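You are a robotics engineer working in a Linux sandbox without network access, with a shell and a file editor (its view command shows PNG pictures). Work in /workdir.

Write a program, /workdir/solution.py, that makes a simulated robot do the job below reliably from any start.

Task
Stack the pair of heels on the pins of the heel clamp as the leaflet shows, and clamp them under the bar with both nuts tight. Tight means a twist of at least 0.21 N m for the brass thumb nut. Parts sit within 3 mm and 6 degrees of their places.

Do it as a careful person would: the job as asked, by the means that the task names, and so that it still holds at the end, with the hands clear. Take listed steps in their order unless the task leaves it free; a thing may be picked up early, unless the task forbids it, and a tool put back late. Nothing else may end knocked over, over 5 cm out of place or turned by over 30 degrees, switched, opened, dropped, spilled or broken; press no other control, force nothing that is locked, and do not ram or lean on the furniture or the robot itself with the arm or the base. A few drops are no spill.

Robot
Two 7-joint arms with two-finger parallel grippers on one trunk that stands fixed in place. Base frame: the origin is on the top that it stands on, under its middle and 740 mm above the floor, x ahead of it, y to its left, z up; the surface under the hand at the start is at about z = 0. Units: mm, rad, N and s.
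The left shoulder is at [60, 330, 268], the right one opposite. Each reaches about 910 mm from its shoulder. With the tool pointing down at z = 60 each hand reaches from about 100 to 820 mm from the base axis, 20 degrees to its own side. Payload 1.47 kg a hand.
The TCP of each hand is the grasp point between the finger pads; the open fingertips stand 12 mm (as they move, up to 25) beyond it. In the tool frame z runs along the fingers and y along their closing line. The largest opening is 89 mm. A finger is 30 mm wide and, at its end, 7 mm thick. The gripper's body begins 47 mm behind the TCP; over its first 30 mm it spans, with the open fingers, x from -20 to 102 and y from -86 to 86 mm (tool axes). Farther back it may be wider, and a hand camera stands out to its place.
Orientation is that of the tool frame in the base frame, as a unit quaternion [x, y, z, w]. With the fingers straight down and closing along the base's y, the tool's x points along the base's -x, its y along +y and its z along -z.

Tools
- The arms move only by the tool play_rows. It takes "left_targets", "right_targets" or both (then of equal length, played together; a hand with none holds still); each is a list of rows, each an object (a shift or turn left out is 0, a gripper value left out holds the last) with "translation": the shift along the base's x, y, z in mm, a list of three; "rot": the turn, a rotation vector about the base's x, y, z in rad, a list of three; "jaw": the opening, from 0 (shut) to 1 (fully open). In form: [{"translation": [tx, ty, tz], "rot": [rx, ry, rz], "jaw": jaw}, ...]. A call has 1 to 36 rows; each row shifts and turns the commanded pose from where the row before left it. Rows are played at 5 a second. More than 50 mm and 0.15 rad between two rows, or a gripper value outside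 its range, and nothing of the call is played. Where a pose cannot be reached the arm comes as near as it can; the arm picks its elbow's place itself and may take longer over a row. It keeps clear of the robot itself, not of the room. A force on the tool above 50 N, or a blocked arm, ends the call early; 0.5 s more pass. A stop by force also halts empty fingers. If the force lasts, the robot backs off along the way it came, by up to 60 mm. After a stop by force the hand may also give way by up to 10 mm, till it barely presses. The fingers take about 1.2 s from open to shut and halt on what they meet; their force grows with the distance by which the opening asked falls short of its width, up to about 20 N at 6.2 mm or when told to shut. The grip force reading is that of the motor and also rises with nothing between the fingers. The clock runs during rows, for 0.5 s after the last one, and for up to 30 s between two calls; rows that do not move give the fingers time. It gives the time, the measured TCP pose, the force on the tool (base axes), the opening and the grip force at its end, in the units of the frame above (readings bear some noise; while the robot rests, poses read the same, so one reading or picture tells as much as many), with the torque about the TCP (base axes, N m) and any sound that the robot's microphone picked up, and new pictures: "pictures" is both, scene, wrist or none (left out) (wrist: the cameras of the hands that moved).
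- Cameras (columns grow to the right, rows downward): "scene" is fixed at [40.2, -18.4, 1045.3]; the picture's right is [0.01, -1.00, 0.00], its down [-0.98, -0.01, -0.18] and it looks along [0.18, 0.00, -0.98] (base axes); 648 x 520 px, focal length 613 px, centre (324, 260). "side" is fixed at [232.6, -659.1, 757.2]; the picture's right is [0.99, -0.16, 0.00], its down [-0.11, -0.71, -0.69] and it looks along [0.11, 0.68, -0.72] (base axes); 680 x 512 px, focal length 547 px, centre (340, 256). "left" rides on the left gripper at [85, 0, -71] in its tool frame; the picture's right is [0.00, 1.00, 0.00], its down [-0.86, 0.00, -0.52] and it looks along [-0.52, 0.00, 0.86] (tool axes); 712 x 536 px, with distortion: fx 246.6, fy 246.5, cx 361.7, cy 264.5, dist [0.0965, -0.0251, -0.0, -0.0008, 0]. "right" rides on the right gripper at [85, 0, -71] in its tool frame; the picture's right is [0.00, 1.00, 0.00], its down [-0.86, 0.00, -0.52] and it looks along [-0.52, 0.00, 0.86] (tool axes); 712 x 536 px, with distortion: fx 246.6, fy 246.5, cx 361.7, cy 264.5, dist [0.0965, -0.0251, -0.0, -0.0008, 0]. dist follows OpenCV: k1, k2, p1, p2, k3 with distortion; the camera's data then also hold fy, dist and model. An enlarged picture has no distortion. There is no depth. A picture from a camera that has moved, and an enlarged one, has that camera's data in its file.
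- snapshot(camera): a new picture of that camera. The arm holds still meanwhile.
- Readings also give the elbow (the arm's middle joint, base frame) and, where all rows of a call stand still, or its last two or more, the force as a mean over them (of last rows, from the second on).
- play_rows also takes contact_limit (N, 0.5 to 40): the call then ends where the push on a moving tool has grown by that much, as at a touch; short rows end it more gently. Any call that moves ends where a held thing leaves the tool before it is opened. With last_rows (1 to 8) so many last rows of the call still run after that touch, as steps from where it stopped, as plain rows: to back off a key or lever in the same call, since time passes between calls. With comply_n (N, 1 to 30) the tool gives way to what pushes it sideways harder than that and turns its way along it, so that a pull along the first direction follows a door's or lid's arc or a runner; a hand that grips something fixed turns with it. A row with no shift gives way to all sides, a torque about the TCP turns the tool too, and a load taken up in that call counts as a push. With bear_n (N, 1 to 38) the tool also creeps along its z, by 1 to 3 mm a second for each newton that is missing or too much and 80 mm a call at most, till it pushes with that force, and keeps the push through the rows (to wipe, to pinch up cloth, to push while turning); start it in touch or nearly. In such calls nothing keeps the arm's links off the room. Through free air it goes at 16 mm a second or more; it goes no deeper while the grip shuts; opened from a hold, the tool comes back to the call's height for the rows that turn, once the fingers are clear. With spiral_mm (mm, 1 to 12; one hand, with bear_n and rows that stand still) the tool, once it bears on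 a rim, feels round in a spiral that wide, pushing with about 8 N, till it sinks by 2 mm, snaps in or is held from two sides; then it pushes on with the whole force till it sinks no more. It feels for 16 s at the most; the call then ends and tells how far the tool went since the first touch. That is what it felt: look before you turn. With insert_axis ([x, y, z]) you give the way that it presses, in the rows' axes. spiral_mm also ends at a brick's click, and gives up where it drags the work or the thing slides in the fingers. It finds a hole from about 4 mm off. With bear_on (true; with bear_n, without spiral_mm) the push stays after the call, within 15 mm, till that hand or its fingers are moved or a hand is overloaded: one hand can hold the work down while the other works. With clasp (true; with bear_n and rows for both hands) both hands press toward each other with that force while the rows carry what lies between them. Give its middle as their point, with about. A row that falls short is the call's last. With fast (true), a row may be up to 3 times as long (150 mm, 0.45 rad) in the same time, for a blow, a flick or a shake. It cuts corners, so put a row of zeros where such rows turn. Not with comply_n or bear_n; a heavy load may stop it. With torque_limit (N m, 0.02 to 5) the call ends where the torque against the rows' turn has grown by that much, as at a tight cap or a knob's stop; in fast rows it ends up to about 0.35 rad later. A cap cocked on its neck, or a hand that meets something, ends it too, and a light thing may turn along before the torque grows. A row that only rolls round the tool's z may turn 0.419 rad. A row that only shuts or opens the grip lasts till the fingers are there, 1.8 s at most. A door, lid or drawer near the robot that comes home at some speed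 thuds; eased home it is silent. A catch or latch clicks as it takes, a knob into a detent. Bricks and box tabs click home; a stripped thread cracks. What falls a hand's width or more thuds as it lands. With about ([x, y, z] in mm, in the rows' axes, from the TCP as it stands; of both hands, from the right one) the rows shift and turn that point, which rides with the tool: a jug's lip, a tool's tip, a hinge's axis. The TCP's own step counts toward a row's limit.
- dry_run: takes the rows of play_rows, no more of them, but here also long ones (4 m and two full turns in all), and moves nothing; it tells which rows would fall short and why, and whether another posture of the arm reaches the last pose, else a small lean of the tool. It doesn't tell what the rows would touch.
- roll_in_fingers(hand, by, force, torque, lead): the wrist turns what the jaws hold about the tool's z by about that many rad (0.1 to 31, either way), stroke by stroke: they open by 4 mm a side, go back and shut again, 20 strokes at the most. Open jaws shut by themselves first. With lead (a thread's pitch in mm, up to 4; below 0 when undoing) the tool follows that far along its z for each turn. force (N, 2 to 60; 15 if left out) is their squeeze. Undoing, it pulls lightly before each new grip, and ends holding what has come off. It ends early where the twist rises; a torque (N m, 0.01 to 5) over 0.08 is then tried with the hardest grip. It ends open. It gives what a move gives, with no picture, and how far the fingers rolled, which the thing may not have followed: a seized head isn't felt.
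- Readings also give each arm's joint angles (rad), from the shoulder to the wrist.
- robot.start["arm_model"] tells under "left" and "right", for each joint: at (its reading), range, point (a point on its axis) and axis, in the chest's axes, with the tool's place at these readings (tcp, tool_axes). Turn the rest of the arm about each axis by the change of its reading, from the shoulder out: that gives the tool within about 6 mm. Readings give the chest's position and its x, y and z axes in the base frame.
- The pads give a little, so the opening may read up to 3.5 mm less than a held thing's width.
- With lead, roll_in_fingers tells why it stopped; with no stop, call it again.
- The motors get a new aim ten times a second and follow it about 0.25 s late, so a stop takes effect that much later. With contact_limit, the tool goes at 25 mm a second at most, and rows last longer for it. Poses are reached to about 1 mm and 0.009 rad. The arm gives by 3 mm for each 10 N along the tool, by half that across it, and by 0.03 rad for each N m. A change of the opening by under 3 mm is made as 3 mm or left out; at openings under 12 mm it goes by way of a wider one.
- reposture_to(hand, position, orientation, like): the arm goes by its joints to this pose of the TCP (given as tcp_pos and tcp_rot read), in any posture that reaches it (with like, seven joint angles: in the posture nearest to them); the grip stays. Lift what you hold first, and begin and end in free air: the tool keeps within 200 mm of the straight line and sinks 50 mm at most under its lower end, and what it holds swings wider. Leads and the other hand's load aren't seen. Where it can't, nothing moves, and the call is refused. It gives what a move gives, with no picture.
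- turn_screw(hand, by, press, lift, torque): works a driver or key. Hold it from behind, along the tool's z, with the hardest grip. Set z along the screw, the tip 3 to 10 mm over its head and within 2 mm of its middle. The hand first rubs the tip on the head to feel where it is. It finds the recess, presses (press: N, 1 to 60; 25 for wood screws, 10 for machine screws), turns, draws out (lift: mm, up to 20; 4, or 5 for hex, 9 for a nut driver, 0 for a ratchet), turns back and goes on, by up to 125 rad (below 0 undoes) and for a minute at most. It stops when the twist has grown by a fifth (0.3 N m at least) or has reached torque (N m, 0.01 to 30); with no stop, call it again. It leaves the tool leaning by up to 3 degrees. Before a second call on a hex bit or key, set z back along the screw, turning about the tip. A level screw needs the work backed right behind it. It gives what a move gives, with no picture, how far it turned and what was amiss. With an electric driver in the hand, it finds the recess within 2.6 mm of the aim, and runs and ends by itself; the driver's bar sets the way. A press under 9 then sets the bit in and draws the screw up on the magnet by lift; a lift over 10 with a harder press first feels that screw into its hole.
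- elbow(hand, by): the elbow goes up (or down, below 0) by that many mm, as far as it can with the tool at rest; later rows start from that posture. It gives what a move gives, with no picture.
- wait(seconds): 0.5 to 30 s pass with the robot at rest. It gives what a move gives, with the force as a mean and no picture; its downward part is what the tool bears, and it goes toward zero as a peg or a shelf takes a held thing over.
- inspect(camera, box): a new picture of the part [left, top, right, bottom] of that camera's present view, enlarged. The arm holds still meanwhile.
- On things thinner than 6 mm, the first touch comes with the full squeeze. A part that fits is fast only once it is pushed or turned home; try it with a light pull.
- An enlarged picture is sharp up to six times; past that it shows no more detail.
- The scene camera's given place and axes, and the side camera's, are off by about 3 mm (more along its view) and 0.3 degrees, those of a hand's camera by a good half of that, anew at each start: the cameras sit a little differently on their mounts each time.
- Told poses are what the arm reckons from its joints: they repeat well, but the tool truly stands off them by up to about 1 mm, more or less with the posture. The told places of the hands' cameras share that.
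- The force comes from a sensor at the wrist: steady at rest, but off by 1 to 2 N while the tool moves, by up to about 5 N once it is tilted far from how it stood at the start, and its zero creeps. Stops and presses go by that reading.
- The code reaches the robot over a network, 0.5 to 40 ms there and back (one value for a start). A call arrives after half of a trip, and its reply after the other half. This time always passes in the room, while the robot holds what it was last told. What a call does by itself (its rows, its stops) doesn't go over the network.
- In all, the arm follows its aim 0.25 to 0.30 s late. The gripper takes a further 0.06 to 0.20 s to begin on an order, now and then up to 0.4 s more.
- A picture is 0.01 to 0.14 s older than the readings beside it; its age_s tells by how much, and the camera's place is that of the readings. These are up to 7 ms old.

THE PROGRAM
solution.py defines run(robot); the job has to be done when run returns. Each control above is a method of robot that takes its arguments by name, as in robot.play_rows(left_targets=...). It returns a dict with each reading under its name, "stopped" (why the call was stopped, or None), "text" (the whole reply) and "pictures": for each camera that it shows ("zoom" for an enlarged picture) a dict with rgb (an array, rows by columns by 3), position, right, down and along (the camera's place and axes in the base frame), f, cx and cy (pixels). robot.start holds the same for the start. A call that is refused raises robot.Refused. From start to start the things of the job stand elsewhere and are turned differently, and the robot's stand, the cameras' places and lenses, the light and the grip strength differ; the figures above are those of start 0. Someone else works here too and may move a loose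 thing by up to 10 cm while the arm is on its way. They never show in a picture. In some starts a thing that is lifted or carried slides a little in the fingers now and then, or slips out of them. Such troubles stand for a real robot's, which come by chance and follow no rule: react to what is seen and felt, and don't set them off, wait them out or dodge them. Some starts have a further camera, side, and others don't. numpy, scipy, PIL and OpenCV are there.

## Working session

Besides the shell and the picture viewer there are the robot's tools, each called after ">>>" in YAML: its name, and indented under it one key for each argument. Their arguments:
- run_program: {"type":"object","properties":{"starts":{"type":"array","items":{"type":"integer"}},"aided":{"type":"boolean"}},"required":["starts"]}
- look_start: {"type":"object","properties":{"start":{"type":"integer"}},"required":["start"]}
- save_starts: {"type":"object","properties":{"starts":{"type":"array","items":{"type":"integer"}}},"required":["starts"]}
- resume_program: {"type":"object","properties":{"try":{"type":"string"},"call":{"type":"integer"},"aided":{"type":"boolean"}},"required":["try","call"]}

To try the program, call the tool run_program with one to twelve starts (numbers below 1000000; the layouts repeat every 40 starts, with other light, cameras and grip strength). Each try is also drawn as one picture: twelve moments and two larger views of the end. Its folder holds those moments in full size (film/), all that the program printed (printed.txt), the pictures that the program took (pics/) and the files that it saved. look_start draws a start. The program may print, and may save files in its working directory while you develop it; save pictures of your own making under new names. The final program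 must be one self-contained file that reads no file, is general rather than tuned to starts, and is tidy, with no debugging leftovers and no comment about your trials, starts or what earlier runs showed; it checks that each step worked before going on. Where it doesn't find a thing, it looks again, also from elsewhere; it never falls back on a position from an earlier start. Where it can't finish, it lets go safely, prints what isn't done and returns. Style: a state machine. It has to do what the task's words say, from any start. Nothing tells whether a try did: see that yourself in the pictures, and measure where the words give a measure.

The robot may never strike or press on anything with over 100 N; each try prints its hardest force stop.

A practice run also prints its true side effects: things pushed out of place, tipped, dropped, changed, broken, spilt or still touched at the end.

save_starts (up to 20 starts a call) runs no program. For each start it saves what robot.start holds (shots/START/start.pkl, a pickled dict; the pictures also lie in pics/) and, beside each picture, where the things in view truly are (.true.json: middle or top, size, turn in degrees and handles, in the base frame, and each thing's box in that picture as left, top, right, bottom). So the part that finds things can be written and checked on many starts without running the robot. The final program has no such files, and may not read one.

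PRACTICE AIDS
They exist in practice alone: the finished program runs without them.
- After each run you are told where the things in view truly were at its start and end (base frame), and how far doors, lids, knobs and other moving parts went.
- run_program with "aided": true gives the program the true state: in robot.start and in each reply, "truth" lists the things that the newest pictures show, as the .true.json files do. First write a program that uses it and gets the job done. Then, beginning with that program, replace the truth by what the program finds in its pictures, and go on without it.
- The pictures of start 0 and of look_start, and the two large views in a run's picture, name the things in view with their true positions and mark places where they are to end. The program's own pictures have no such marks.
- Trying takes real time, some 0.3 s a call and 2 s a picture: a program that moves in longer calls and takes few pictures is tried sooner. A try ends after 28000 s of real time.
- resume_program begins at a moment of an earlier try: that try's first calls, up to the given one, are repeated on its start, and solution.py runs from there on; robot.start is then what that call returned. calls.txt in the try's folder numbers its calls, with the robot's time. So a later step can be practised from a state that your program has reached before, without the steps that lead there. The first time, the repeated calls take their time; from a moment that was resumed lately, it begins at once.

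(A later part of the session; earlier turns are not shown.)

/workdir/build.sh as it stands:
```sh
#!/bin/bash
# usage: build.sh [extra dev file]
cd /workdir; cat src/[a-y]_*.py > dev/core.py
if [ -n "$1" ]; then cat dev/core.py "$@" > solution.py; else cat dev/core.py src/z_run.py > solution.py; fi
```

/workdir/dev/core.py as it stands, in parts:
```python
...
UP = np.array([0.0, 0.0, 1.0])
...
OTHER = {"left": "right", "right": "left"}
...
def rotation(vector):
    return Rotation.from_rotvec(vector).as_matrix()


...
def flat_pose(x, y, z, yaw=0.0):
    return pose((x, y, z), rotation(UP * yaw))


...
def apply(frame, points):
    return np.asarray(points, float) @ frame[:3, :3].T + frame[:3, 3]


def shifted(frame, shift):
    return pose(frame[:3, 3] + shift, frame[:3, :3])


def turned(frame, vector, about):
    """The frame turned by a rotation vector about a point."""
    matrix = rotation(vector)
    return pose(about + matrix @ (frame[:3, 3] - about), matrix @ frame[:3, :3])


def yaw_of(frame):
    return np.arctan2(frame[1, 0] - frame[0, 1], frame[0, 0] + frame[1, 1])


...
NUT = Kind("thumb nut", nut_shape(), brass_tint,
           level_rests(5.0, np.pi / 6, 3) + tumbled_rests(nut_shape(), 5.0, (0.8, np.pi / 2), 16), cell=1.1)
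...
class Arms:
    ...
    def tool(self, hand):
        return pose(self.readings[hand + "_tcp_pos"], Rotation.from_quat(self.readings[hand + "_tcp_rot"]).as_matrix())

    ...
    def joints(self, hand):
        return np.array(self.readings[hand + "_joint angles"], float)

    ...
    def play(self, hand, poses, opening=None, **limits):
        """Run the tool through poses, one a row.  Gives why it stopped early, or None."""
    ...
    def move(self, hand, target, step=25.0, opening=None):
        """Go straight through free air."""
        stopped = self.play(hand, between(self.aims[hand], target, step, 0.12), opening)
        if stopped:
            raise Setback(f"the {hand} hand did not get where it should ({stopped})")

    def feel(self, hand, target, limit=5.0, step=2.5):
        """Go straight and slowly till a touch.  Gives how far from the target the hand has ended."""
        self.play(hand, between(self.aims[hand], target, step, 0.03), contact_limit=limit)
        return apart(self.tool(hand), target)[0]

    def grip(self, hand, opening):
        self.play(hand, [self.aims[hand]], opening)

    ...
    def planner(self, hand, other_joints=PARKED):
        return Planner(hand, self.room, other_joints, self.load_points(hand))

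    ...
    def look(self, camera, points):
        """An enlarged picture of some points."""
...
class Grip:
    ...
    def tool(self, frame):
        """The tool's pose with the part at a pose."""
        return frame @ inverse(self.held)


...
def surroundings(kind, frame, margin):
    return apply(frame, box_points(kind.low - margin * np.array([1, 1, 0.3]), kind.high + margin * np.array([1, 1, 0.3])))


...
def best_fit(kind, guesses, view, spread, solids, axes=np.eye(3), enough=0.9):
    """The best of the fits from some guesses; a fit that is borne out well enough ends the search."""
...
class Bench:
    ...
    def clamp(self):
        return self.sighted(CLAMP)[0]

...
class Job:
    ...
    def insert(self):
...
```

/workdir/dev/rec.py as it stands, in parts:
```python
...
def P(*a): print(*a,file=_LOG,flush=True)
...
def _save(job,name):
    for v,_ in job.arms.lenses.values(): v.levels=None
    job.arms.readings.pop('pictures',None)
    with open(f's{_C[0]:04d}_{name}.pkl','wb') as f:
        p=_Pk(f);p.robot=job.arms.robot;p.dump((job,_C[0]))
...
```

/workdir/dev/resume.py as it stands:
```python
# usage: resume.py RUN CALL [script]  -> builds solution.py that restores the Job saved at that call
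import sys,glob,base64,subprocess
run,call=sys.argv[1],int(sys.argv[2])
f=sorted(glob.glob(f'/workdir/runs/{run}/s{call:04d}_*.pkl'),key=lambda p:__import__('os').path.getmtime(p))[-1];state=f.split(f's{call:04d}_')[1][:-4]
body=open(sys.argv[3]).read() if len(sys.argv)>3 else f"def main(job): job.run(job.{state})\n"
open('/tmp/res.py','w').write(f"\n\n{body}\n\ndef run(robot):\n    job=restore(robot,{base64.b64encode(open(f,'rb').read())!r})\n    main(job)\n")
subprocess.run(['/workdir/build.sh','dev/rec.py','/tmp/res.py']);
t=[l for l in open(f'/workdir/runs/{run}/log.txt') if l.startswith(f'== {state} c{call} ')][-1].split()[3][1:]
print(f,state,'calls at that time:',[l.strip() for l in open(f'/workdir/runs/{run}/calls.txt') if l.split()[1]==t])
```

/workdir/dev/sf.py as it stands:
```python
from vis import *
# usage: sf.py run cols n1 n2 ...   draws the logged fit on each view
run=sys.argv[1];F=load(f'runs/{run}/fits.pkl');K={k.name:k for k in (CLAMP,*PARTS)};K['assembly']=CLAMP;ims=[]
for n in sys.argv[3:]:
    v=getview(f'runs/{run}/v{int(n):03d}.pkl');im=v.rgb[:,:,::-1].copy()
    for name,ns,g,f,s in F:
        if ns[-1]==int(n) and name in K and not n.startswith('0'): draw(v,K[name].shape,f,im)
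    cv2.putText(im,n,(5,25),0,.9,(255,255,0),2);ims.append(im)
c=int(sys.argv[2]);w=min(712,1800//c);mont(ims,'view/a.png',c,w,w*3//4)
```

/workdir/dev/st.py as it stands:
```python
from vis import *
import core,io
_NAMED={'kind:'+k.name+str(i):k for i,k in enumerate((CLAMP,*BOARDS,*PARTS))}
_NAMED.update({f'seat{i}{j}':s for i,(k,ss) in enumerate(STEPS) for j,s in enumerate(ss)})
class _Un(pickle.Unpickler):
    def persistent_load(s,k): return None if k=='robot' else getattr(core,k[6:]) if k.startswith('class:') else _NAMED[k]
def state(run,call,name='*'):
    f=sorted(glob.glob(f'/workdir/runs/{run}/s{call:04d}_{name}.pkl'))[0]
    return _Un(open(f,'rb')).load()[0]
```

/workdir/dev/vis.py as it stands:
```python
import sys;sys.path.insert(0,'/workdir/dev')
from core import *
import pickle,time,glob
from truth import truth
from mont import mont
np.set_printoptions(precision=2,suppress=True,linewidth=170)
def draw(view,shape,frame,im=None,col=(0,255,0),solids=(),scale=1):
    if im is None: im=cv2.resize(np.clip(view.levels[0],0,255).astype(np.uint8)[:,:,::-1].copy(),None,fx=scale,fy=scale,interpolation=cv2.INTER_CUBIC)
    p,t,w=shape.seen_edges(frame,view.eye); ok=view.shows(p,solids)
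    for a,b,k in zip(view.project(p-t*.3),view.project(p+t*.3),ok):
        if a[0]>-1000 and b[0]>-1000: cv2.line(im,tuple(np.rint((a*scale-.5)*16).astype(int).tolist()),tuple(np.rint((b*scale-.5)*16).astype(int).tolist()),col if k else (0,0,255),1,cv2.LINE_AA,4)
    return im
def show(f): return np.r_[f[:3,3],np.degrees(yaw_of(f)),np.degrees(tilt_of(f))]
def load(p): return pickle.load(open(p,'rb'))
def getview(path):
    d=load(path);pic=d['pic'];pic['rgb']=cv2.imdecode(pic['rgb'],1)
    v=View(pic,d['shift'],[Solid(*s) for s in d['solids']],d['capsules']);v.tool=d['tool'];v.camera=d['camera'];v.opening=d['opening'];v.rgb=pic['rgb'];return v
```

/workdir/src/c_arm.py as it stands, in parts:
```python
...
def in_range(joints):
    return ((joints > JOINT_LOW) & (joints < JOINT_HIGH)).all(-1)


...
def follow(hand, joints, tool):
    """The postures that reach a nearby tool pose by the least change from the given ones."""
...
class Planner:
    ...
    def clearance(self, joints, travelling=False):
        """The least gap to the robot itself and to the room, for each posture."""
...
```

View /workdir/view/a.png

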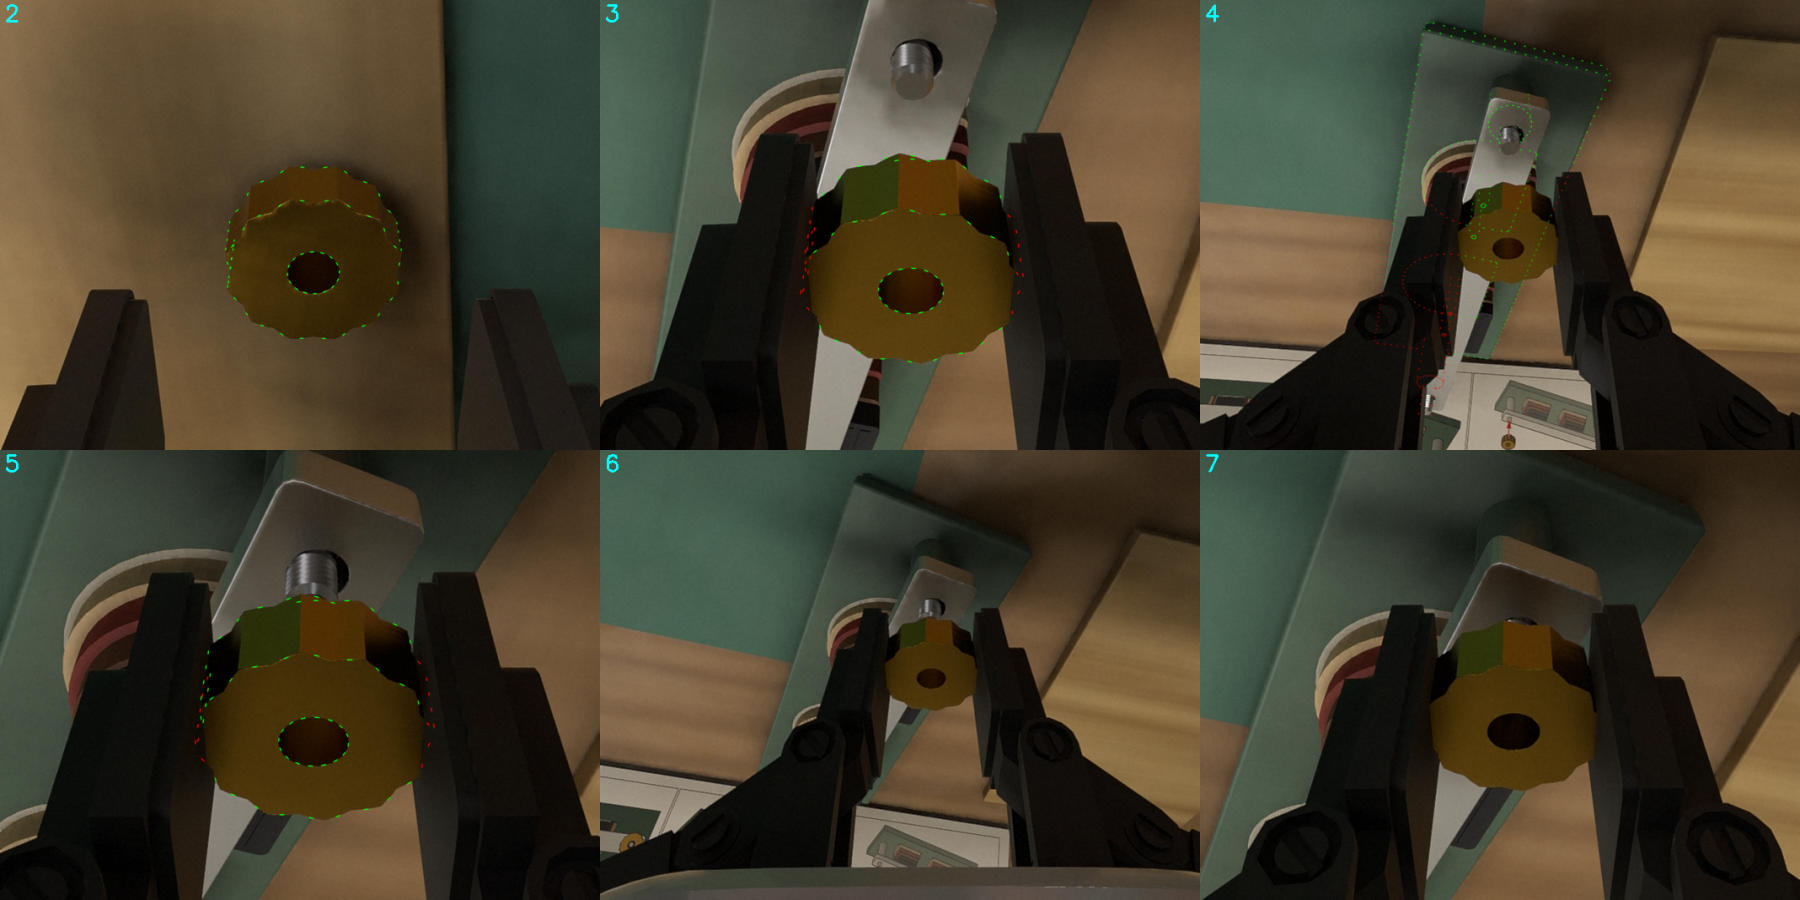

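```bash
cd /workdir && cat > /tmp/e3.py <<'E'
def main(job):
    a=job.arms;h=job.hand
    axis=apply(job.bench.clamp.frame,job.seat[:3,3])
    P('q',a.joints(h),'axis',axis)
    def turn(deg,lead=1.25,**k):
        ang=np.radians(deg);n=int(np.ceil(abs(ang)/0.14));s=a.aims[h]
        return a.play(h,[shifted(turned(s,UP*ang*i/n,axis),UP*lead*ang*i/n/2/np.pi) for i in range(1,n+1)],**k)
    def pull():
        s=a.aims[h];a.feel(h,shifted(s,UP*3),4.0,0.5);a.feel(h,s,4.0,0.5)
    def see():
        v=a.look(h,surroundings(NUT,flat_pose(*axis[:2],60),15))
        r=best_fit(NUT,[flat_pose(*axis[:2],z,y) for z in (63,59,56) for y in (0,.17,.35)],v,(2,2,4,.03,.03,.2),())
    pull()
    for k in range(4): turn(-30,torque_limit=0.15)
    P('q',a.joints(h))
    pull()
    for s in range(3):
        a.grip(h,38);turn(120,0);see();a.grip(h,0)
        for k in range(2): turn(-60,torque_limit=0.15)
    pull()
    a.grip(h,38);turn(60,0);see()
    _save(job,'engage');P(f"== engage c{_C[0]} t{a.readings['time_s']}")
E
python dev/resume.py 014_start24 368 /tmp/e3.py; python - <<'E'
import sys;sys.path.insert(0,'/workdir/dev')
from st import *
j=state('014_start24',368);a=j.arms;h=j.hand;q=a.joints(h)[None];p=a.planner(h,a.joints(OTHER[h]));axis=apply(j.bench.clamp.frame,j.seat[:3,3])
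for k in range(1,20):
    q,ok=follow(h,q,turned(a.tool(h),-UP*k*np.pi/12,axis));print(k*15,ok,in_range(q),p.clearance(q),q)
E
```

```text
/workdir/runs/014_start24/s0368_engage.pkl engage calls at that time: ['411 484.1 s play_rows']
15 [ True] [ True] [53.63] [[ 1.14 -0.38 -0.04  2.86 -0.02  0.66 -1.99]]
30 [ True] [ True] [67.37] [[ 1.18 -0.38 -0.09  2.86 -0.05  0.66 -2.23]]
45 [ True] [ True] [70.09] [[ 1.23 -0.38 -0.14  2.85 -0.08  0.66 -2.47]]
60 [ True] [ True] [56.22] [[ 1.27 -0.38 -0.19  2.85 -0.11  0.67 -2.71]]
75 [ True] [ True] [48.27] [[ 1.31 -0.38 -0.24  2.85 -0.14  0.67 -2.95]]
90 [ True] [False] [48.56] [[ 1.36 -0.38 -0.29  2.85 -0.17  0.67 -3.19]]
105 [ True] [False] [56.99] [[ 1.4  -0.39 -0.34  2.85 -0.2   0.68 -3.43]]
120 [ True] [False] [71.14] [[ 1.45 -0.39 -0.39  2.84 -0.23  0.68 -3.67]]
135 [ True] [False] [84.59] [[ 1.49 -0.4  -0.44  2.84 -0.26  0.69 -3.91]]
150 [ True] [False] [84.24] [[ 1.53 -0.4  -0.48  2.84 -0.29  0.69 -4.15]]
165 [ True] [False] [81.99] [[ 1.58 -0.41 -0.53  2.84 -0.33  0.7  -4.38]]
180 [ True] [False] [79.56] [[ 1.62 -0.42 -0.58  2.83 -0.36  0.7  -4.62]]
195 [ True] [False] [76.93] [[ 1.67 -0.43 -0.63  2.83 -0.4   0.71 -4.85]]
210 [ True] [False] [74.06] [[ 1.72 -0.45 -0.68  2.83 -0.43  0.72 -5.09]]
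225 [ True] [False] [70.55] [[ 1.76 -0.46 -0.73  2.83 -0.47  0.73 -5.32]]
240 [ True] [False] [55.78] [[ 1.81 -0.48 -0.78  2.82 -0.51  0.74 -5.55]]
255 [ True] [False] [46.83] [[ 1.85 -0.51 -0.83  2.82 -0.55  0.75 -5.78]]
270 [ True] [False] [46.37] [[ 1.9  -0.53 -0.88  2.82 -0.6   0.77 -6.01]]
285 [ True] [False] [54.55] [[ 1.94 -0.56 -0.93  2.82 -0.64  0.79 -6.24]]
```

```bash
cd /workdir && sed -i 's/for k in range(4): turn(-30/for k in range(2): turn(-30/; s/turn(120,0);see()/turn(180,0);see()/; s/for k in range(2): turn(-60/for k in range(3): turn(-60/' /tmp/e3.py && python dev/resume.py 014_start24 368 /tmp/e3.py; python - <<'E'
import sys;sys.path.insert(0,'/workdir/dev')
from st import *
j=state('014_start24',368);a=j.arms;h=j.hand;q=a.joints(h)[None];p=a.planner(h,a.joints(OTHER[h]));axis=apply(j.bench.clamp.frame,j.seat[:3,3])
for k in range(1,16):
    q,ok=follow(h,q,turned(a.tool(h),UP*k*np.pi/12,axis));print(k*15,ok,in_range(q),p.clearance(q),q)
E
```

```text
/workdir/runs/014_start24/s0368_engage.pkl engage calls at that time: ['411 484.1 s play_rows']
15 [ True] [ True] [46.95] [[ 1.05 -0.38  0.06  2.86  0.04  0.66 -1.5 ]]
30 [ True] [ True] [52.77] [[ 1.01 -0.38  0.11  2.86  0.07  0.66 -1.26]]
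45 [ True] [ True] [65.37] [[ 0.97 -0.38  0.16  2.85  0.09  0.66 -1.02]]
60 [ True] [ True] [68.87] [[ 0.92 -0.38  0.21  2.85  0.12  0.66 -0.78]]
75 [ True] [ True] [54.55] [[ 0.88 -0.38  0.26  2.85  0.15  0.66 -0.54]]
90 [ True] [ True] [46.37] [[ 0.83 -0.38  0.31  2.85  0.18  0.67 -0.3 ]]
105 [ True] [ True] [46.83] [[ 0.79 -0.39  0.36  2.85  0.21  0.67 -0.06]]
120 [ True] [ True] [55.78] [[ 0.74 -0.39  0.4   2.84  0.24  0.68  0.18]]
135 [ True] [ True] [70.55] [[ 0.7  -0.4   0.45  2.84  0.27  0.68  0.42]]
150 [ True] [ True] [74.76] [[ 0.65 -0.41  0.5   2.84  0.3   0.69  0.66]]
165 [ True] [ True] [71.42] [[ 0.6  -0.42  0.55  2.84  0.33  0.7   0.9 ]]
180 [ True] [ True] [68.09] [[ 0.56 -0.43  0.6   2.83  0.37  0.7   1.13]]
195 [ True] [ True] [64.8] [[ 0.51 -0.44  0.65  2.83  0.4   0.71  1.36]]
210 [ True] [ True] [61.56] [[ 0.47 -0.45  0.7   2.83  0.44  0.72  1.6 ]]
225 [ True] [ True] [58.35] [[ 0.42 -0.47  0.75  2.83  0.48  0.74  1.83]]
```

>>> resume_program:
  try: "014_start24"
  call: 411

```text
start 24: the program ran to its end; ended at 542 s after 32 calls; force stops 0; side effects: none; picture: runs/015_start24/film.png
truly, at the start (base frame, mm): heel clamp middle [296.0, 58.0, 32.0], turned 173.0 degrees; wide heel lift middle [171.0, 188.0, 12.0], turned 35.0 degrees; wide heel lift middle [376.0, 328.0, 12.0], turned 52.0 degrees; medium heel lift middle [364.0, 220.0, 12.0], turned -92.0 degrees; medium heel lift middle [261.0, 295.0, 12.0], turned 97.0 degrees; narrow heel lift middle [292.0, 200.0, 12.0], turned -98.0 degrees; narrow heel lift middle [170.0, 303.0, 12.0], turned -9.0 degrees; rubber heel tip middle [147.0, -99.0, 4.0], turned -143.0 degrees; rubber heel tip middle [262.0, -207.0, 12.0], turned -162.0 degrees; clamp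 bar middle [382.0, -300.0, 13.0], turned 15.0 degrees; brass thumb nut middle [188.0, -255.0, 17.0], turned -111.0 degrees; brass thumb nut middle [401.0, -191.0, 17.0], turned -90.0 degrees; heel leaflet middle [543.0, 10.0, 133.0], turned -90.0 degrees; clamp parts board middle [293.0, -228.0, 4.0], turned -90.0 degrees; lift board middle [274.0, 261.0, 4.0], turned -87.0 degrees
truly, at the end (base frame, mm): heel clamp middle [296.0, 59.0, 32.0], turned 173.0 degrees; wide heel lift middle [339.0, 50.0, 18.0], turned 173.0 degrees; wide heel lift middle [252.0, 60.0, 18.0], turned 173.0 degrees; medium heel lift middle [339.0, 51.0, 26.0], turned 173.0 degrees; medium heel lift middle [252.0, 62.0, 26.0], turned 173.0 degrees; narrow heel lift middle [339.0, 52.0, 34.0], turned 173.0 degrees; narrow heel lift middle [252.0, 64.0, 34.0], turned 173.0 degrees; rubber heel tip middle [339.0, 54.0, 42.0], turned 172.0 degrees; rubber heel tip middle [252.0, 64.0, 42.0], turned 174.0 degrees; clamp bar middle [295.0, 59.0, 51.0], turned 173.0 degrees; brass thumb nut middle [191.0, 72.0, 70.0], turned -65.0 degrees; brass thumb nut middle [401.0, -191.0, 17.0], turned -90.0 degrees; lift board middle [274.0, 261.0, 4.0], turned -87.0 degrees; clamp parts board middle [293.0, -228.0, 4.0], turned -90.0 degrees; heel leaflet middle [543.0, 10.0, 133.0], turned -90.0 degrees
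```

```bash
cd /workdir && cut -c1-250 runs/015_start24/log.txt; python dev/sf.py 015_start24 2 1 02 3 4
```

```text
q [ 1.1  -0.38  0.01  2.85  0.01  0.66 -1.75] axis [191.44  71.06  55.58]
   c369 t485.5 play l n6 d[0. 0. 3.] r[0. 0. 0.] {'contact_limit': 4.0} -> [190.1, 71.5, 90.8] F[-0.9, 0.7, -0.7] T[-0.02, -0.03, -0.04] o27.6 g27.8 stopped in row 4 (left hand): the force on the tool changed by as much as was asked; the commanded po
   c370 t486.4 play l n1 d[ 0.2  0.  -0.3] r[0. 0. 0.] {'contact_limit': 4.0} -> [190.1, 71.5, 90.8] F[-0.7, 0.6, -0.4] T[-0.04, -0.02, -0.04] o27.6 g27.1 stopped in row 1 (left hand): the force on the tool changed by as much as was asked; the comman
   c371 t487.8 play l n4 d[ 0.4   0.61 -0.1 ] r[  0.   0. -30.] {'torque_limit': 0.15} -> [190.1, 72.0, 90.7] F[-2.8, 1.6, 0.5] T[-0.06, 0.02, -0.01] o27.6 g27.8 
   c372 t489.2 play l n4 d[ 0.65  0.33 -0.1 ] r[  0.  -0. -30.] {'torque_limit': 0.15} -> [190.5, 72.4, 90.7] F[-2.9, 0.7, -2.8] T[-0.06, -0.03, 0.01] o27.6 g27.8 
q [ 1.27 -0.38 -0.19  2.85 -0.1   0.67 -2.72]
   c373 t490.6 play l n6 d[0. 0. 3.] r[0. 0. 0.] {'contact_limit': 4.0} -> [190.5, 72.4, 90.7] F[-3.5, 2.2, 0.0] T[-0.05, 0.12, -0.02] o27.6 g28.2 stopped in row 4 (left hand): the force on the tool changed by as much as was asked; the commanded pose
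   c374 t491.9 play l n2 d[ 0.65  0.04 -0.11] r[ 0.1 -0.2 -0. ] {'contact_limit': 4.0} -> [190.5, 72.4, 90.7] F[-0.9, 1.2, -0.7] T[-0.02, 0.0, -0.04] o27.6 g28.0 stopped in row 2 (left hand): the force on the tool changed by as much as was asked; the
   c375 t493.0 play l n1 d[0. 0. 0.] r[0. 0. 0.] jaw38  -> [190.8, 72.0, 91.0] F[0.0, 0.1, -0.5] T[-0.02, 0.02, -0.02] o38.0 g0.0 
   c376 t498.2 play l n23 d[ 1.88 -2.69  0.  ] r[ -0.  -0. 180.]  -> [192.9, 69.1, 91.1] F[0.0, 0.0, -0.4] T[-0.01, 0.01, -0.03] o38.0 g0.0 
   fit thumb nut v[1] [192.7   69.56  63.83  23.65   0.19] sup0.82 seen1.00 moved[ 1.26 -1.5   0.83] 23.7
   c378 t499.9 play l n1 d[0. 0. 0.] r[0. 0. 0.] jaw0  -> [193.4, 69.7, 91.2] F[1.5, 2.2, 0.2] T[0.0, -0.04, -0.02] o27.6 g27.8 
   c379 t502.1 play l n8 d[-1.63 -0.14 -0.21] r[  0.   0. -60.] {'torque_limit': 0.15} -> [190.5, 68.9, 90.8] F[-1.4, 0.1, -0.1] T[-0.04, 0.02, 0.01] o27.6 g27.7 
   c380 t504.2 play l n8 d[-0.94  1.34 -0.21] r[  0.   0. -60.] {'torque_limit': 0.15} -> [188.6, 70.9, 90.7] F[-3.3, 2.1, 1.1] T[-0.03, -0.03, 0.0] o27.6 g27.7 
   c381 t506.4 play l n8 d[ 0.69  1.49 -0.21] r[ -0.  -0. -60.] {'torque_limit': 0.15} -> [189.3, 73.3, 90.6] F[-3.5, 5.3, 2.7] T[-0.05, 0.13, 0.01] o27.6 g27.8 
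   c382 t507.8 play l n1 d[0. 0. 0.] r[0. 0. 0.] jaw38  -> [189.4, 73.3, 90.6] F[-0.2, 0.1, -0.4] T[0.0, -0.03, -0.02] o38.0 g0.1 
   c383 t512.9 play l n23 d[ 1.88 -2.69  0.  ] r[  0.  -0. 180.]  -> [192.5, 69.3, 90.9] F[0.0, 0.0, -0.4] T[0.01, 0.02, -0.02] o38.0 g0.0 
   fit thumb nut v[2] [192.66  69.52  63.22  -5.94   0.17] sup0.81 seen1.00 moved[ 1.22 -1.54  0.22] 5.9
   c385 t514.9 play l n1 d[0. 0. 0.] r[0. 0. 0.] jaw0  -> [193.0, 70.2, 90.9] F[2.2, 2.5, 0.5] T[0.04, -0.06, -0.02] o27.6 g28.2 
   c386 t517.0 play l n8 d[-1.63 -0.14 -0.21] r[  0.   0. -60.] {'torque_limit': 0.15} -> [190.7, 69.2, 90.6] F[-1.1, 0.4, -0.3] T[-0.05, 0.02, -0.03] o27.6 g27.5 
   c387 t519.3 play l n8 d[-0.94  1.34 -0.21] r[ -0.  -0. -60.] {'torque_limit': 0.15} -> [189.0, 71.0, 90.4] F[-3.9, 1.5, 0.7] T[-0.03, -0.03, 0.01] o27.6 g27.7 
   c388 t521.4 play l n8 d[ 0.69  1.49 -0.21] r[ -0.   0. -60.] {'torque_limit': 0.15} -> [189.4, 73.1, 90.2] F[-4.5, 1.8, -0.5] T[-0.08, 0.0, 0.0] o27.6 g27.5 
   c389 t522.4 play l n1 d[0. 0. 0.] r[0. 0. 0.] jaw38  -> [190.9, 72.0, 90.7] F[0.0, 0.1, -0.3] T[-0.02, -0.01, -0.03] o38.0 g0.1 
   c390 t527.6 play l n23 d[ 1.88 -2.69  0.  ] r[  0.  -0. 180.]  -> [192.0, 69.1, 91.1] F[0.0, 0.0, -0.6] T[0.01, 0.02, -0.02] o38.0 g0.1 
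   fit thumb nut v[3] [192.5   69.66  62.4   -5.87   0.21] sup0.81 seen1.00 moved[ 1.06 -1.4  -0.6 ] 5.9
   c392 t529.4 play l n1 d[0. 0. 0.] r[0. 0. 0.] jaw0  -> [192.9, 70.2, 91.1] F[2.1, 2.1, 0.0] T[0.03, -0.03, -0.02] o27.6 g27.9 
   c393 t531.6 play l n8 d[-1.63 -0.14 -0.21] r[  0.  -0. -60.] {'torque_limit': 0.15} -> [190.7, 69.3, 90.9] F[-0.9, 0.5, -0.2] T[-0.04, -0.02, -0.01] o27.6 g28.2 
   c394 t533.7 play l n8 d[-0.94  1.34 -0.21] r[ -0.   0. -60.] {'torque_limit': 0.15} -> [189.1, 70.8, 90.8] F[-3.7, 2.3, 1.2] T[-0.04, 0.03, 0.01] o27.6 g28.2 
   c395 t535.9 play l n8 d[ 0.69  1.49 -0.21] r[ -0.   0. -60.] {'torque_limit': 0.15} -> [189.5, 73.2, 90.5] F[-2.8, 2.1, 0.4] T[-0.03, -0.04, 0.01] o27.6 g27.8 
   c396 t537.6 play l n6 d[0. 0. 3.] r[0. 0. 0.] {'contact_limit': 4.0} -> [189.6, 73.2, 90.5] F[-4.2, 3.5, -0.2] T[-0.01, 0.0, -0.03] o27.6 g28.1 stopped in row 6 (left hand): the force on the tool changed by as much as was asked; the commanded pose
   c397 t538.8 play l n5 d[ 0.9  -0.8  -1.67] r[-0.2  0.3 -0.5] {'contact_limit': 4.0} -> [189.6, 73.1, 90.5] F[-0.9, 1.9, -0.6] T[0.03, 0.04, -0.03] o27.6 g28.0 stopped in row 3 (left hand): the force on the tool changed by as much as was asked; the
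   c398 t539.9 play l n1 d[0. 0. 0.] r[0. 0. 0.] jaw38  -> [190.0, 72.2, 91.2] F[-0.1, 0.1, -0.6] T[-0.02, -0.01, -0.03] o38.0 g0.2 
   c399 t542.1 play l n8 d[-0.85 -2.62  0.  ] r[ 0.  0. 60.]  -> [188.9, 69.8, 90.9] F[-0.2, 0.0, -0.4] T[-0.01, -0.02, -0.03] o38.0 g0.1 
   fit thumb nut v[4] [191.08  71.22  62.    24.89   0.29] sup0.85 seen1.00 moved[-0.36  0.16 -1.  ] 24.9
== engage c400 t542.1
```

View /workdir/view/a.png

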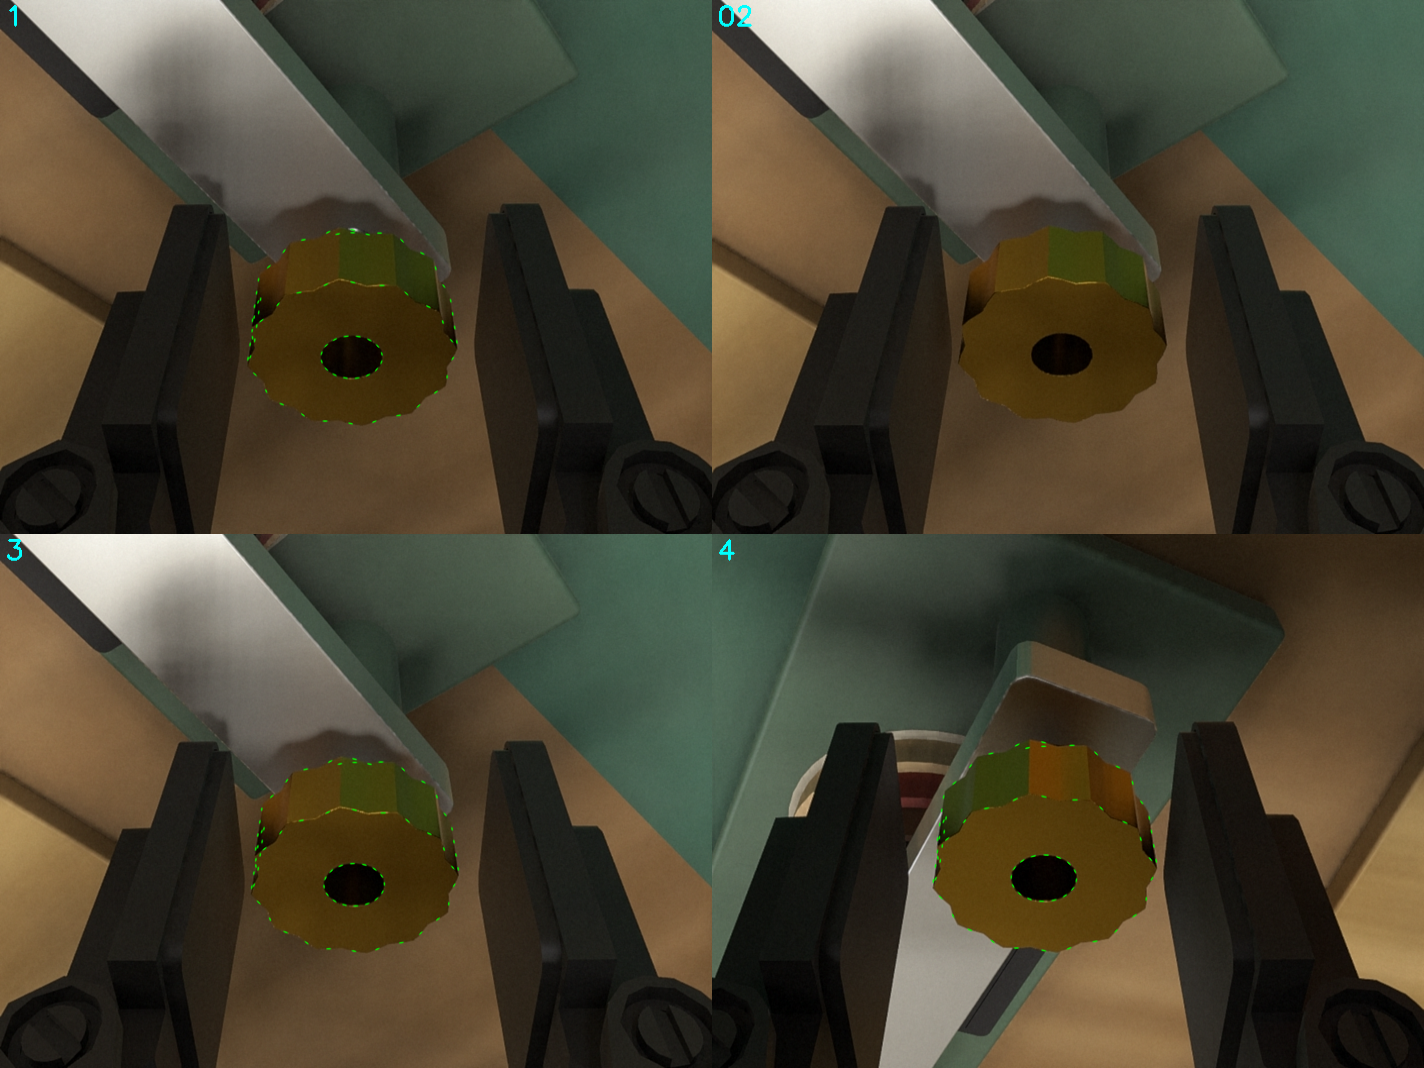

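```bash
cd /workdir && cat > /tmp/e4.py <<'E'
def main(job):
    a=job.arms;h=job.hand
    nut=flat_pose(191.08,71.22,62,np.radians(25))
    def see(nut):
        v=a.look(h,surroundings(NUT,nut,15))
        return best_fit(NUT,[flat_pose(*nut[:3,3],y) for y in (0,.17,.35)],v,(2,2,2,.03,.03,.2),()).frame
    def turn(deg,axis,lead=1.25,step=0.14,**k):
        ang=np.radians(deg);n=int(np.ceil(abs(ang)/step));s=a.aims[h]
        return a.play(h,[shifted(turned(s,UP*ang*i/n,axis),UP*lead*ang*i/n/2/np.pi) for i in range(1,n+1)],**k)
    m1=see(nut);y1=yaw_of(a.tool(h)@np.diag([1,-1,-1,1]))
    turn(120,m1[:3,3],0)
    m2=see(nut);R=rotation(UP*np.radians(120))[:2,:2]
    p=np.r_[np.linalg.solve(np.eye(2)-R,m2[:2,3]-R@m1[:2,3]),0];P('pivot',p)
    start=a.aims[h]
    for s in range(14):
        t=start.copy();t[:3,3]=m2[:3,3]+UP*27.5;a.move(h,t,5)
        a.grip(h,0)
        st=turn(-180,p,torque_limit=0.15)
        if st:break
        a.grip(h,38);turn(180,p,0);m2=see(shifted(m2,-UP*.6))
    _save(job,'engage');P(f"== engage c{_C[0]} t{a.readings['time_s']}")
    P(a.joints(h))
    for k in range(3): a.call('wait',seconds=0.5)
    for k in range(12):
        turn(-3,p,step=0.03)
        if abs(a.readings[h+'_torque'][2])>0.4:break
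    a.call('wait',seconds=1)
    a.grip(h,38);see(m2)
E
python dev/resume.py 015_start24 400 /tmp/e4.py
```

```text
/workdir/runs/015_start24/s0400_engage.pkl engage calls at that time: ['442 542.1 s play_rows', '443 542.1 s inspect']
```

>>> resume_program:
  try: "015_start24"
  call: 443

```text
start 24: the program ran to its end; ended at 656 s after 60 calls; force stops 0; side effects: none; picture: runs/016_start24/film.png
truly, at the start (base frame, mm): heel clamp middle [296.0, 58.0, 32.0], turned 173.0 degrees; wide heel lift middle [171.0, 188.0, 12.0], turned 35.0 degrees; wide heel lift middle [376.0, 328.0, 12.0], turned 52.0 degrees; medium heel lift middle [364.0, 220.0, 12.0], turned -92.0 degrees; medium heel lift middle [261.0, 295.0, 12.0], turned 97.0 degrees; narrow heel lift middle [292.0, 200.0, 12.0], turned -98.0 degrees; narrow heel lift middle [170.0, 303.0, 12.0], turned -9.0 degrees; rubber heel tip middle [147.0, -99.0, 4.0], turned -143.0 degrees; rubber heel tip middle [262.0, -207.0, 12.0], turned -162.0 degrees; clamp bar middle [382.0, -300.0, 13.0], turned 15.0 degrees; brass thumb nut middle [188.0, -255.0, 17.0], turned -111.0 degrees; brass thumb nut middle [401.0, -191.0, 17.0], turned -90.0 degrees; heel leaflet middle [543.0, 10.0, 133.0], turned -90.0 degrees; clamp parts board middle [293.0, -228.0, 4.0], turned -90.0 degrees; lift board middle [274.0, 261.0, 4.0], turned -87.0 degrees
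truly, at the end (base frame, mm): heel clamp middle [296.0, 59.0, 32.0], turned 173.0 degrees; wide heel lift middle [339.0, 50.0, 18.0], turned 173.0 degrees; wide heel lift middle [252.0, 60.0, 18.0], turned 173.0 degrees; medium heel lift middle [339.0, 51.0, 26.0], turned 173.0 degrees; medium heel lift middle [252.0, 62.0, 26.0], turned 173.0 degrees; narrow heel lift middle [340.0, 52.0, 34.0], turned 173.0 degrees; narrow heel lift middle [253.0, 64.0, 34.0], turned 173.0 degrees; rubber heel tip middle [339.0, 54.0, 42.0], turned 172.0 degrees; rubber heel tip middle [252.0, 64.0, 42.0], turned 174.0 degrees; clamp bar middle [295.0, 59.0, 51.0], turned 173.0 degrees; brass thumb nut middle [191.0, 72.0, 66.0], turned 79.0 degrees; brass thumb nut middle [401.0, -191.0, 17.0], turned -90.0 degrees; lift board middle [274.0, 261.0, 4.0], turned -87.0 degrees; clamp parts board middle [293.0, -228.0, 4.0], turned -90.0 degrees; heel leaflet middle [543.0, 10.0, 133.0], turned -90.0 degrees
```

```bash
cd /workdir && grep -v "jaw38\|r\[.*180\.\]  ->" runs/016_start24/log.txt | sed 's/  */ /g' | cut -c1-250
```

```text
 fit thumb nut v[1] [190.63 71.25 61.95 24.81 0.31] sup0.84 seen1.00 moved[-0.45 0.03 -0.05] 24.8
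 c402 t546.1 play l n15 d[ 3.48 -0.47 0. ] r[ -0. -0. 120.] -> [192.9, 69.3, 90.9] F[-0.1, -0.4, -0.8] T[0.04, 0.0, -0.02] o38.0 g0.1 
 fit thumb nut v[2] [192.57 69.36 62.39 24.8 0.31] sup0.81 seen1.00 moved[ 1.49 -1.86 0.39] 24.8
pivot [192.15 70.87 0. ]
 c404 t547.2 play l n1 d[ 0.35 -0.65 -0.61] r[0. 0. 0.] -> [193.5, 68.9, 90.9] F[-0.1, 0.1, -0.5] T[-0.02, -0.01, -0.02] o38.0 g0.1 
 c405 t548.3 play l n1 d[0. 0. 0.] r[0. 0. 0.] jaw0 -> [193.8, 69.1, 90.9] F[1.4, 1.6, -0.2] T[0.0, -0.04, -0.02] o27.6 g27.9 
 c406 t553.5 play l n23 d[-0.86 3.02 -0.62] r[ 0. -0. -180.] {'torque_limit': 0.15} -> [188.9, 74.2, 90.4] F[-10.4, 3.0, 4.1] T[0.11, 0.1, -0.01] o27.6 g28.1 
 fit thumb nut v[3] [192.88 69.53 61.63 -5.95 0.29] sup0.81 seen1.00 moved[ 0.31 0.17 -0.15] 6.0
 c410 t561.3 play l n1 d[ 0.31 0.17 -0.13] r[0. 0. 0.] -> [193.2, 68.8, 90.6] F[0.1, 0.3, -0.5] T[-0.03, 0.02, -0.02] o38.0 g0.0 
 c411 t562.5 play l n1 d[0. 0. 0.] r[0. 0. 0.] jaw0 -> [193.7, 69.2, 90.8] F[0.8, 1.0, -0.4] T[0.01, -0.03, -0.03] o27.6 g28.3 
 c412 t567.6 play l n23 d[-1.47 2.68 -0.62] r[ 0. -0. -180.] {'torque_limit': 0.15} -> [189.0, 73.8, 90.2] F[-9.9, 4.3, 4.7] T[-0.07, 0.2, -0.01] o27.6 g28.2 
 fit thumb nut v[4] [192.74 69.67 60.84 -5.86 0.18] sup0.79 seen1.00 moved[-0.14 0.15 -0.19] 5.9
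 c416 t575.3 play l n1 d[-0.14 0.15 -0.17] r[0. 0. 0.] -> [192.9, 69.0, 89.9] F[-0.1, 0.3, -0.5] T[-0.03, 0.0, -0.03] o38.0 g0.0 
 c417 t576.4 play l n1 d[0. 0. 0.] r[0. 0. 0.] jaw0 -> [193.4, 69.5, 90.0] F[1.7, 2.2, -0.1] T[0.0, -0.04, -0.02] o27.6 g28.3 
 c418 t581.6 play l n23 d[-1.19 2.39 -0.62] r[ 0. -0. -180.] {'torque_limit': 0.15} -> [189.3, 73.6, 89.2] F[-7.2, 2.0, 0.4] T[0.0, 0.19, -0.01] o27.6 g28.0 
 fit thumb nut v[5] [192.65 69.6 59.97 -5.72 0.15] sup0.81 seen1.00 moved[-0.09 -0.07 -0.27] 5.7
 c422 t589.5 play l n1 d[-0.09 -0.07 -0.25] r[0. 0. 0.] -> [193.3, 69.0, 90.1] F[0.0, 0.1, -0.6] T[-0.03, 0.01, -0.02] o38.0 g0.0 
 c423 t590.6 play l n1 d[0. 0. 0.] r[0. 0. 0.] jaw0 -> [193.5, 69.2, 90.1] F[1.4, 1.4, -0.3] T[0.03, -0.02, -0.02] o27.6 g28.0 
 c424 t595.8 play l n23 d[-1.01 2.54 -0.62] r[ 0. -0. -180.] {'torque_limit': 0.15} -> [189.2, 73.6, 89.5] F[-10.2, 4.0, 4.4] T[-0.06, 0.22, -0.01] o27.6 g27.2 
 fit thumb nut v[6] [192.69 69.63 59.47 -5.62 0.45] sup0.83 seen1.00 moved[0.04 0.04 0.11] 5.6
 c428 t603.6 play l n1 d[0.04 0.04 0.13] r[0. 0. 0.] -> [193.0, 68.9, 90.4] F[-0.1, 0.2, -0.4] T[-0.02, -0.01, -0.02] o38.0 g0.0 
 c429 t604.8 play l n1 d[0. 0. 0.] r[0. 0. 0.] jaw0 -> [193.5, 69.6, 90.5] F[1.8, 2.2, 0.2] T[0.02, -0.04, -0.02] o27.6 g28.4 
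 c430 t610.0 play l n23 d[-1.09 2.47 -0.62] r[ 0. -0. -180.] {'torque_limit': 0.15} -> [189.1, 73.8, 89.9] F[-6.0, 5.2, 4.1] T[0.02, 0.17, 0.01] o27.6 g28.1 
 fit thumb nut v[7] [192.71 69.44 58.85 24.21 0.19] sup0.82 seen1.00 moved[ 0.02 -0.19 -0.02] 24.2
 c434 t617.8 play l n1 d[ 0.02 -0.19 0. ] r[0. 0. 0.] -> [193.2, 68.6, 89.9] F[0.1, 0.4, -0.3] T[-0.07, 0.03, -0.01] o38.0 g0.0 
 c435 t619.1 play l n1 d[0. 0. 0.] r[0. 0. 0.] jaw0 -> [193.5, 69.3, 90.3] F[2.0, 2.3, 0.1] T[-0.01, -0.02, -0.02] o27.6 g27.9 
 c436 t624.3 play l n23 d[-1.14 2.86 -0.62] r[ 0. -0. -180.] {'torque_limit': 0.15} -> [189.1, 73.6, 89.4] F[-8.2, 4.7, 2.7] T[-0.04, 0.17, 0.01] o27.6 g27.9 
 fit thumb nut v[8] [192.69 69.55 58.19 24.22 0.27] sup0.83 seen1.00 moved[-0.02 0.11 -0.06] 24.2
 c440 t632.1 play l n1 d[-0.02 0.11 -0.03] r[0. 0. 0.] -> [193.5, 68.7, 90.4] F[-0.1, 0.1, -0.7] T[-0.01, -0.01, -0.02] o38.0 g0.0 
 c441 t633.3 play l n1 d[0. 0. 0.] r[0. 0. 0.] jaw0 -> [193.9, 69.1, 90.5] F[1.5, 2.2, 0.1] T[-0.02, -0.06, 0.0] o27.6 g27.6 
 c442 t638.5 play l n23 d[-1.09 2.64 -0.62] r[ 0. -0. -180.] {'torque_limit': 0.15} -> [189.1, 73.9, 89.8] F[-9.3, 5.4, 5.0] T[-0.02, 0.22, 0.0] o27.6 g27.6 
== engage c442 t638.5
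[ 1.21 -0.38 -0.12 2.86 -0.06 0.67 -2.75]
 c443 t639.6 wait r {'seconds': 0.5} -> [367.6, -345.0, 474.3] F[0.0, 0.2, 0.1] T[-0.03, -0.01, 0.01] o32.5 g0.0 
 c444 t640.6 wait r {'seconds': 0.5} -> [367.6, -345.0, 474.3] F[0.2, 0.4, 0.2] T[-0.05, 0.0, 0.03] o32.5 g0.0 
 c445 t641.6 wait r {'seconds': 0.5} -> [367.6, -345.0, 474.3] F[0.0, 0.3, 0.0] T[-0.05, -0.01, 0.02] o32.5 g0.0 
 c446 t642.6 play l n2 d[ 0.16 0.16 -0.01] r[-0. 0. -3.] -> [189.3, 73.9, 89.8] F[-8.7, 5.2, 5.1] T[0.03, 0.2, -0.01] o27.6 g28.3 
 c447 t643.6 play l n2 d[ 0.17 0.15 -0.01] r[-0. -0. -3.] -> [189.5, 74.0, 89.7] F[-10.7, 1.4, 1.8] T[0.13, 0.07, -0.02] o27.6 g28.3 
 c448 t644.5 play l n2 d[ 0.18 0.14 -0.01] r[-0. -0. -3.] -> [189.6, 74.1, 89.7] F[-9.7, 2.0, 1.8] T[0.0, 0.29, -0.04] o27.6 g28.3 
 c449 t645.5 play l n2 d[ 0.19 0.13 -0.01] r[-0. -0. -3.] -> [189.8, 74.2, 89.7] F[-9.4, 2.2, 1.9] T[-0.06, 0.25, -0.03] o27.6 g27.4 
 c450 t646.5 play l n2 d[ 0.19 0.12 -0.01] r[ 0. -0. -3.] -> [189.9, 74.3, 89.7] F[-10.4, 1.6, 1.7] T[-0.04, 0.17, -0.02] o27.6 g28.0 
 c451 t647.4 play l n2 d[ 0.2 0.11 -0.01] r[-0. -0. -3.] -> [190.1, 74.4, 89.6] F[-10.0, 1.3, 1.6] T[0.15, 0.09, -0.03] o27.6 g28.3 
 c452 t648.4 play l n2 d[ 0.2 0.1 -0.01] r[-0. -0. -3.] -> [190.2, 74.4, 89.6] F[-10.0, 3.4, 4.5] T[-0.03, 0.21, -0.01] o27.6 g27.7 
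 c453 t649.3 play l n2 d[ 0.21 0.09 -0.01] r[-0. -0. -3.] -> [190.3, 74.4, 89.4] F[-9.3, 2.3, 1.4] T[-0.02, 0.21, -0.01] o27.6 g27.5 
 c454 t650.3 play l n2 d[ 0.21 0.08 -0.01] r[ 0. -0. -3.] -> [190.5, 74.4, 89.4] F[-9.1, 2.1, 1.3] T[0.02, 0.18, -0.02] o27.6 g27.7 
 c455 t651.3 play l n2 d[ 0.22 0.06 -0.01] r[-0. -0. -3.] -> [190.6, 74.5, 89.4] F[-9.5, 2.2, 1.3] T[-0.08, 0.17, -0.02] o27.6 g28.1 
 c456 t652.2 play l n2 d[ 0.22 0.05 -0.01] r[ 0. -0. -3.] -> [190.8, 74.5, 89.4] F[-9.0, 3.3, 1.6] T[-0.01, 0.19, -0.01] o27.6 g27.4 
 c457 t653.2 play l n2 d[ 0.22 0.04 -0.01] r[-0. -0. -3.] -> [191.1, 74.6, 89.3] F[-8.9, 3.0, 1.5] T[0.03, 0.17, -0.02] o27.6 g28.4 
 c458 t654.7 wait r {'seconds': 1} -> [367.6, -345.0, 474.3] F[-0.1, 0.2, 0.1] T[-0.03, -0.02, 0.01] o32.5 g0.1 
 fit thumb nut v[9] [192.78 71.83 57.48 18.33 0.31] sup0.85 seen1.00 moved[ 0.09 2.28 -0.71] 18.3
```

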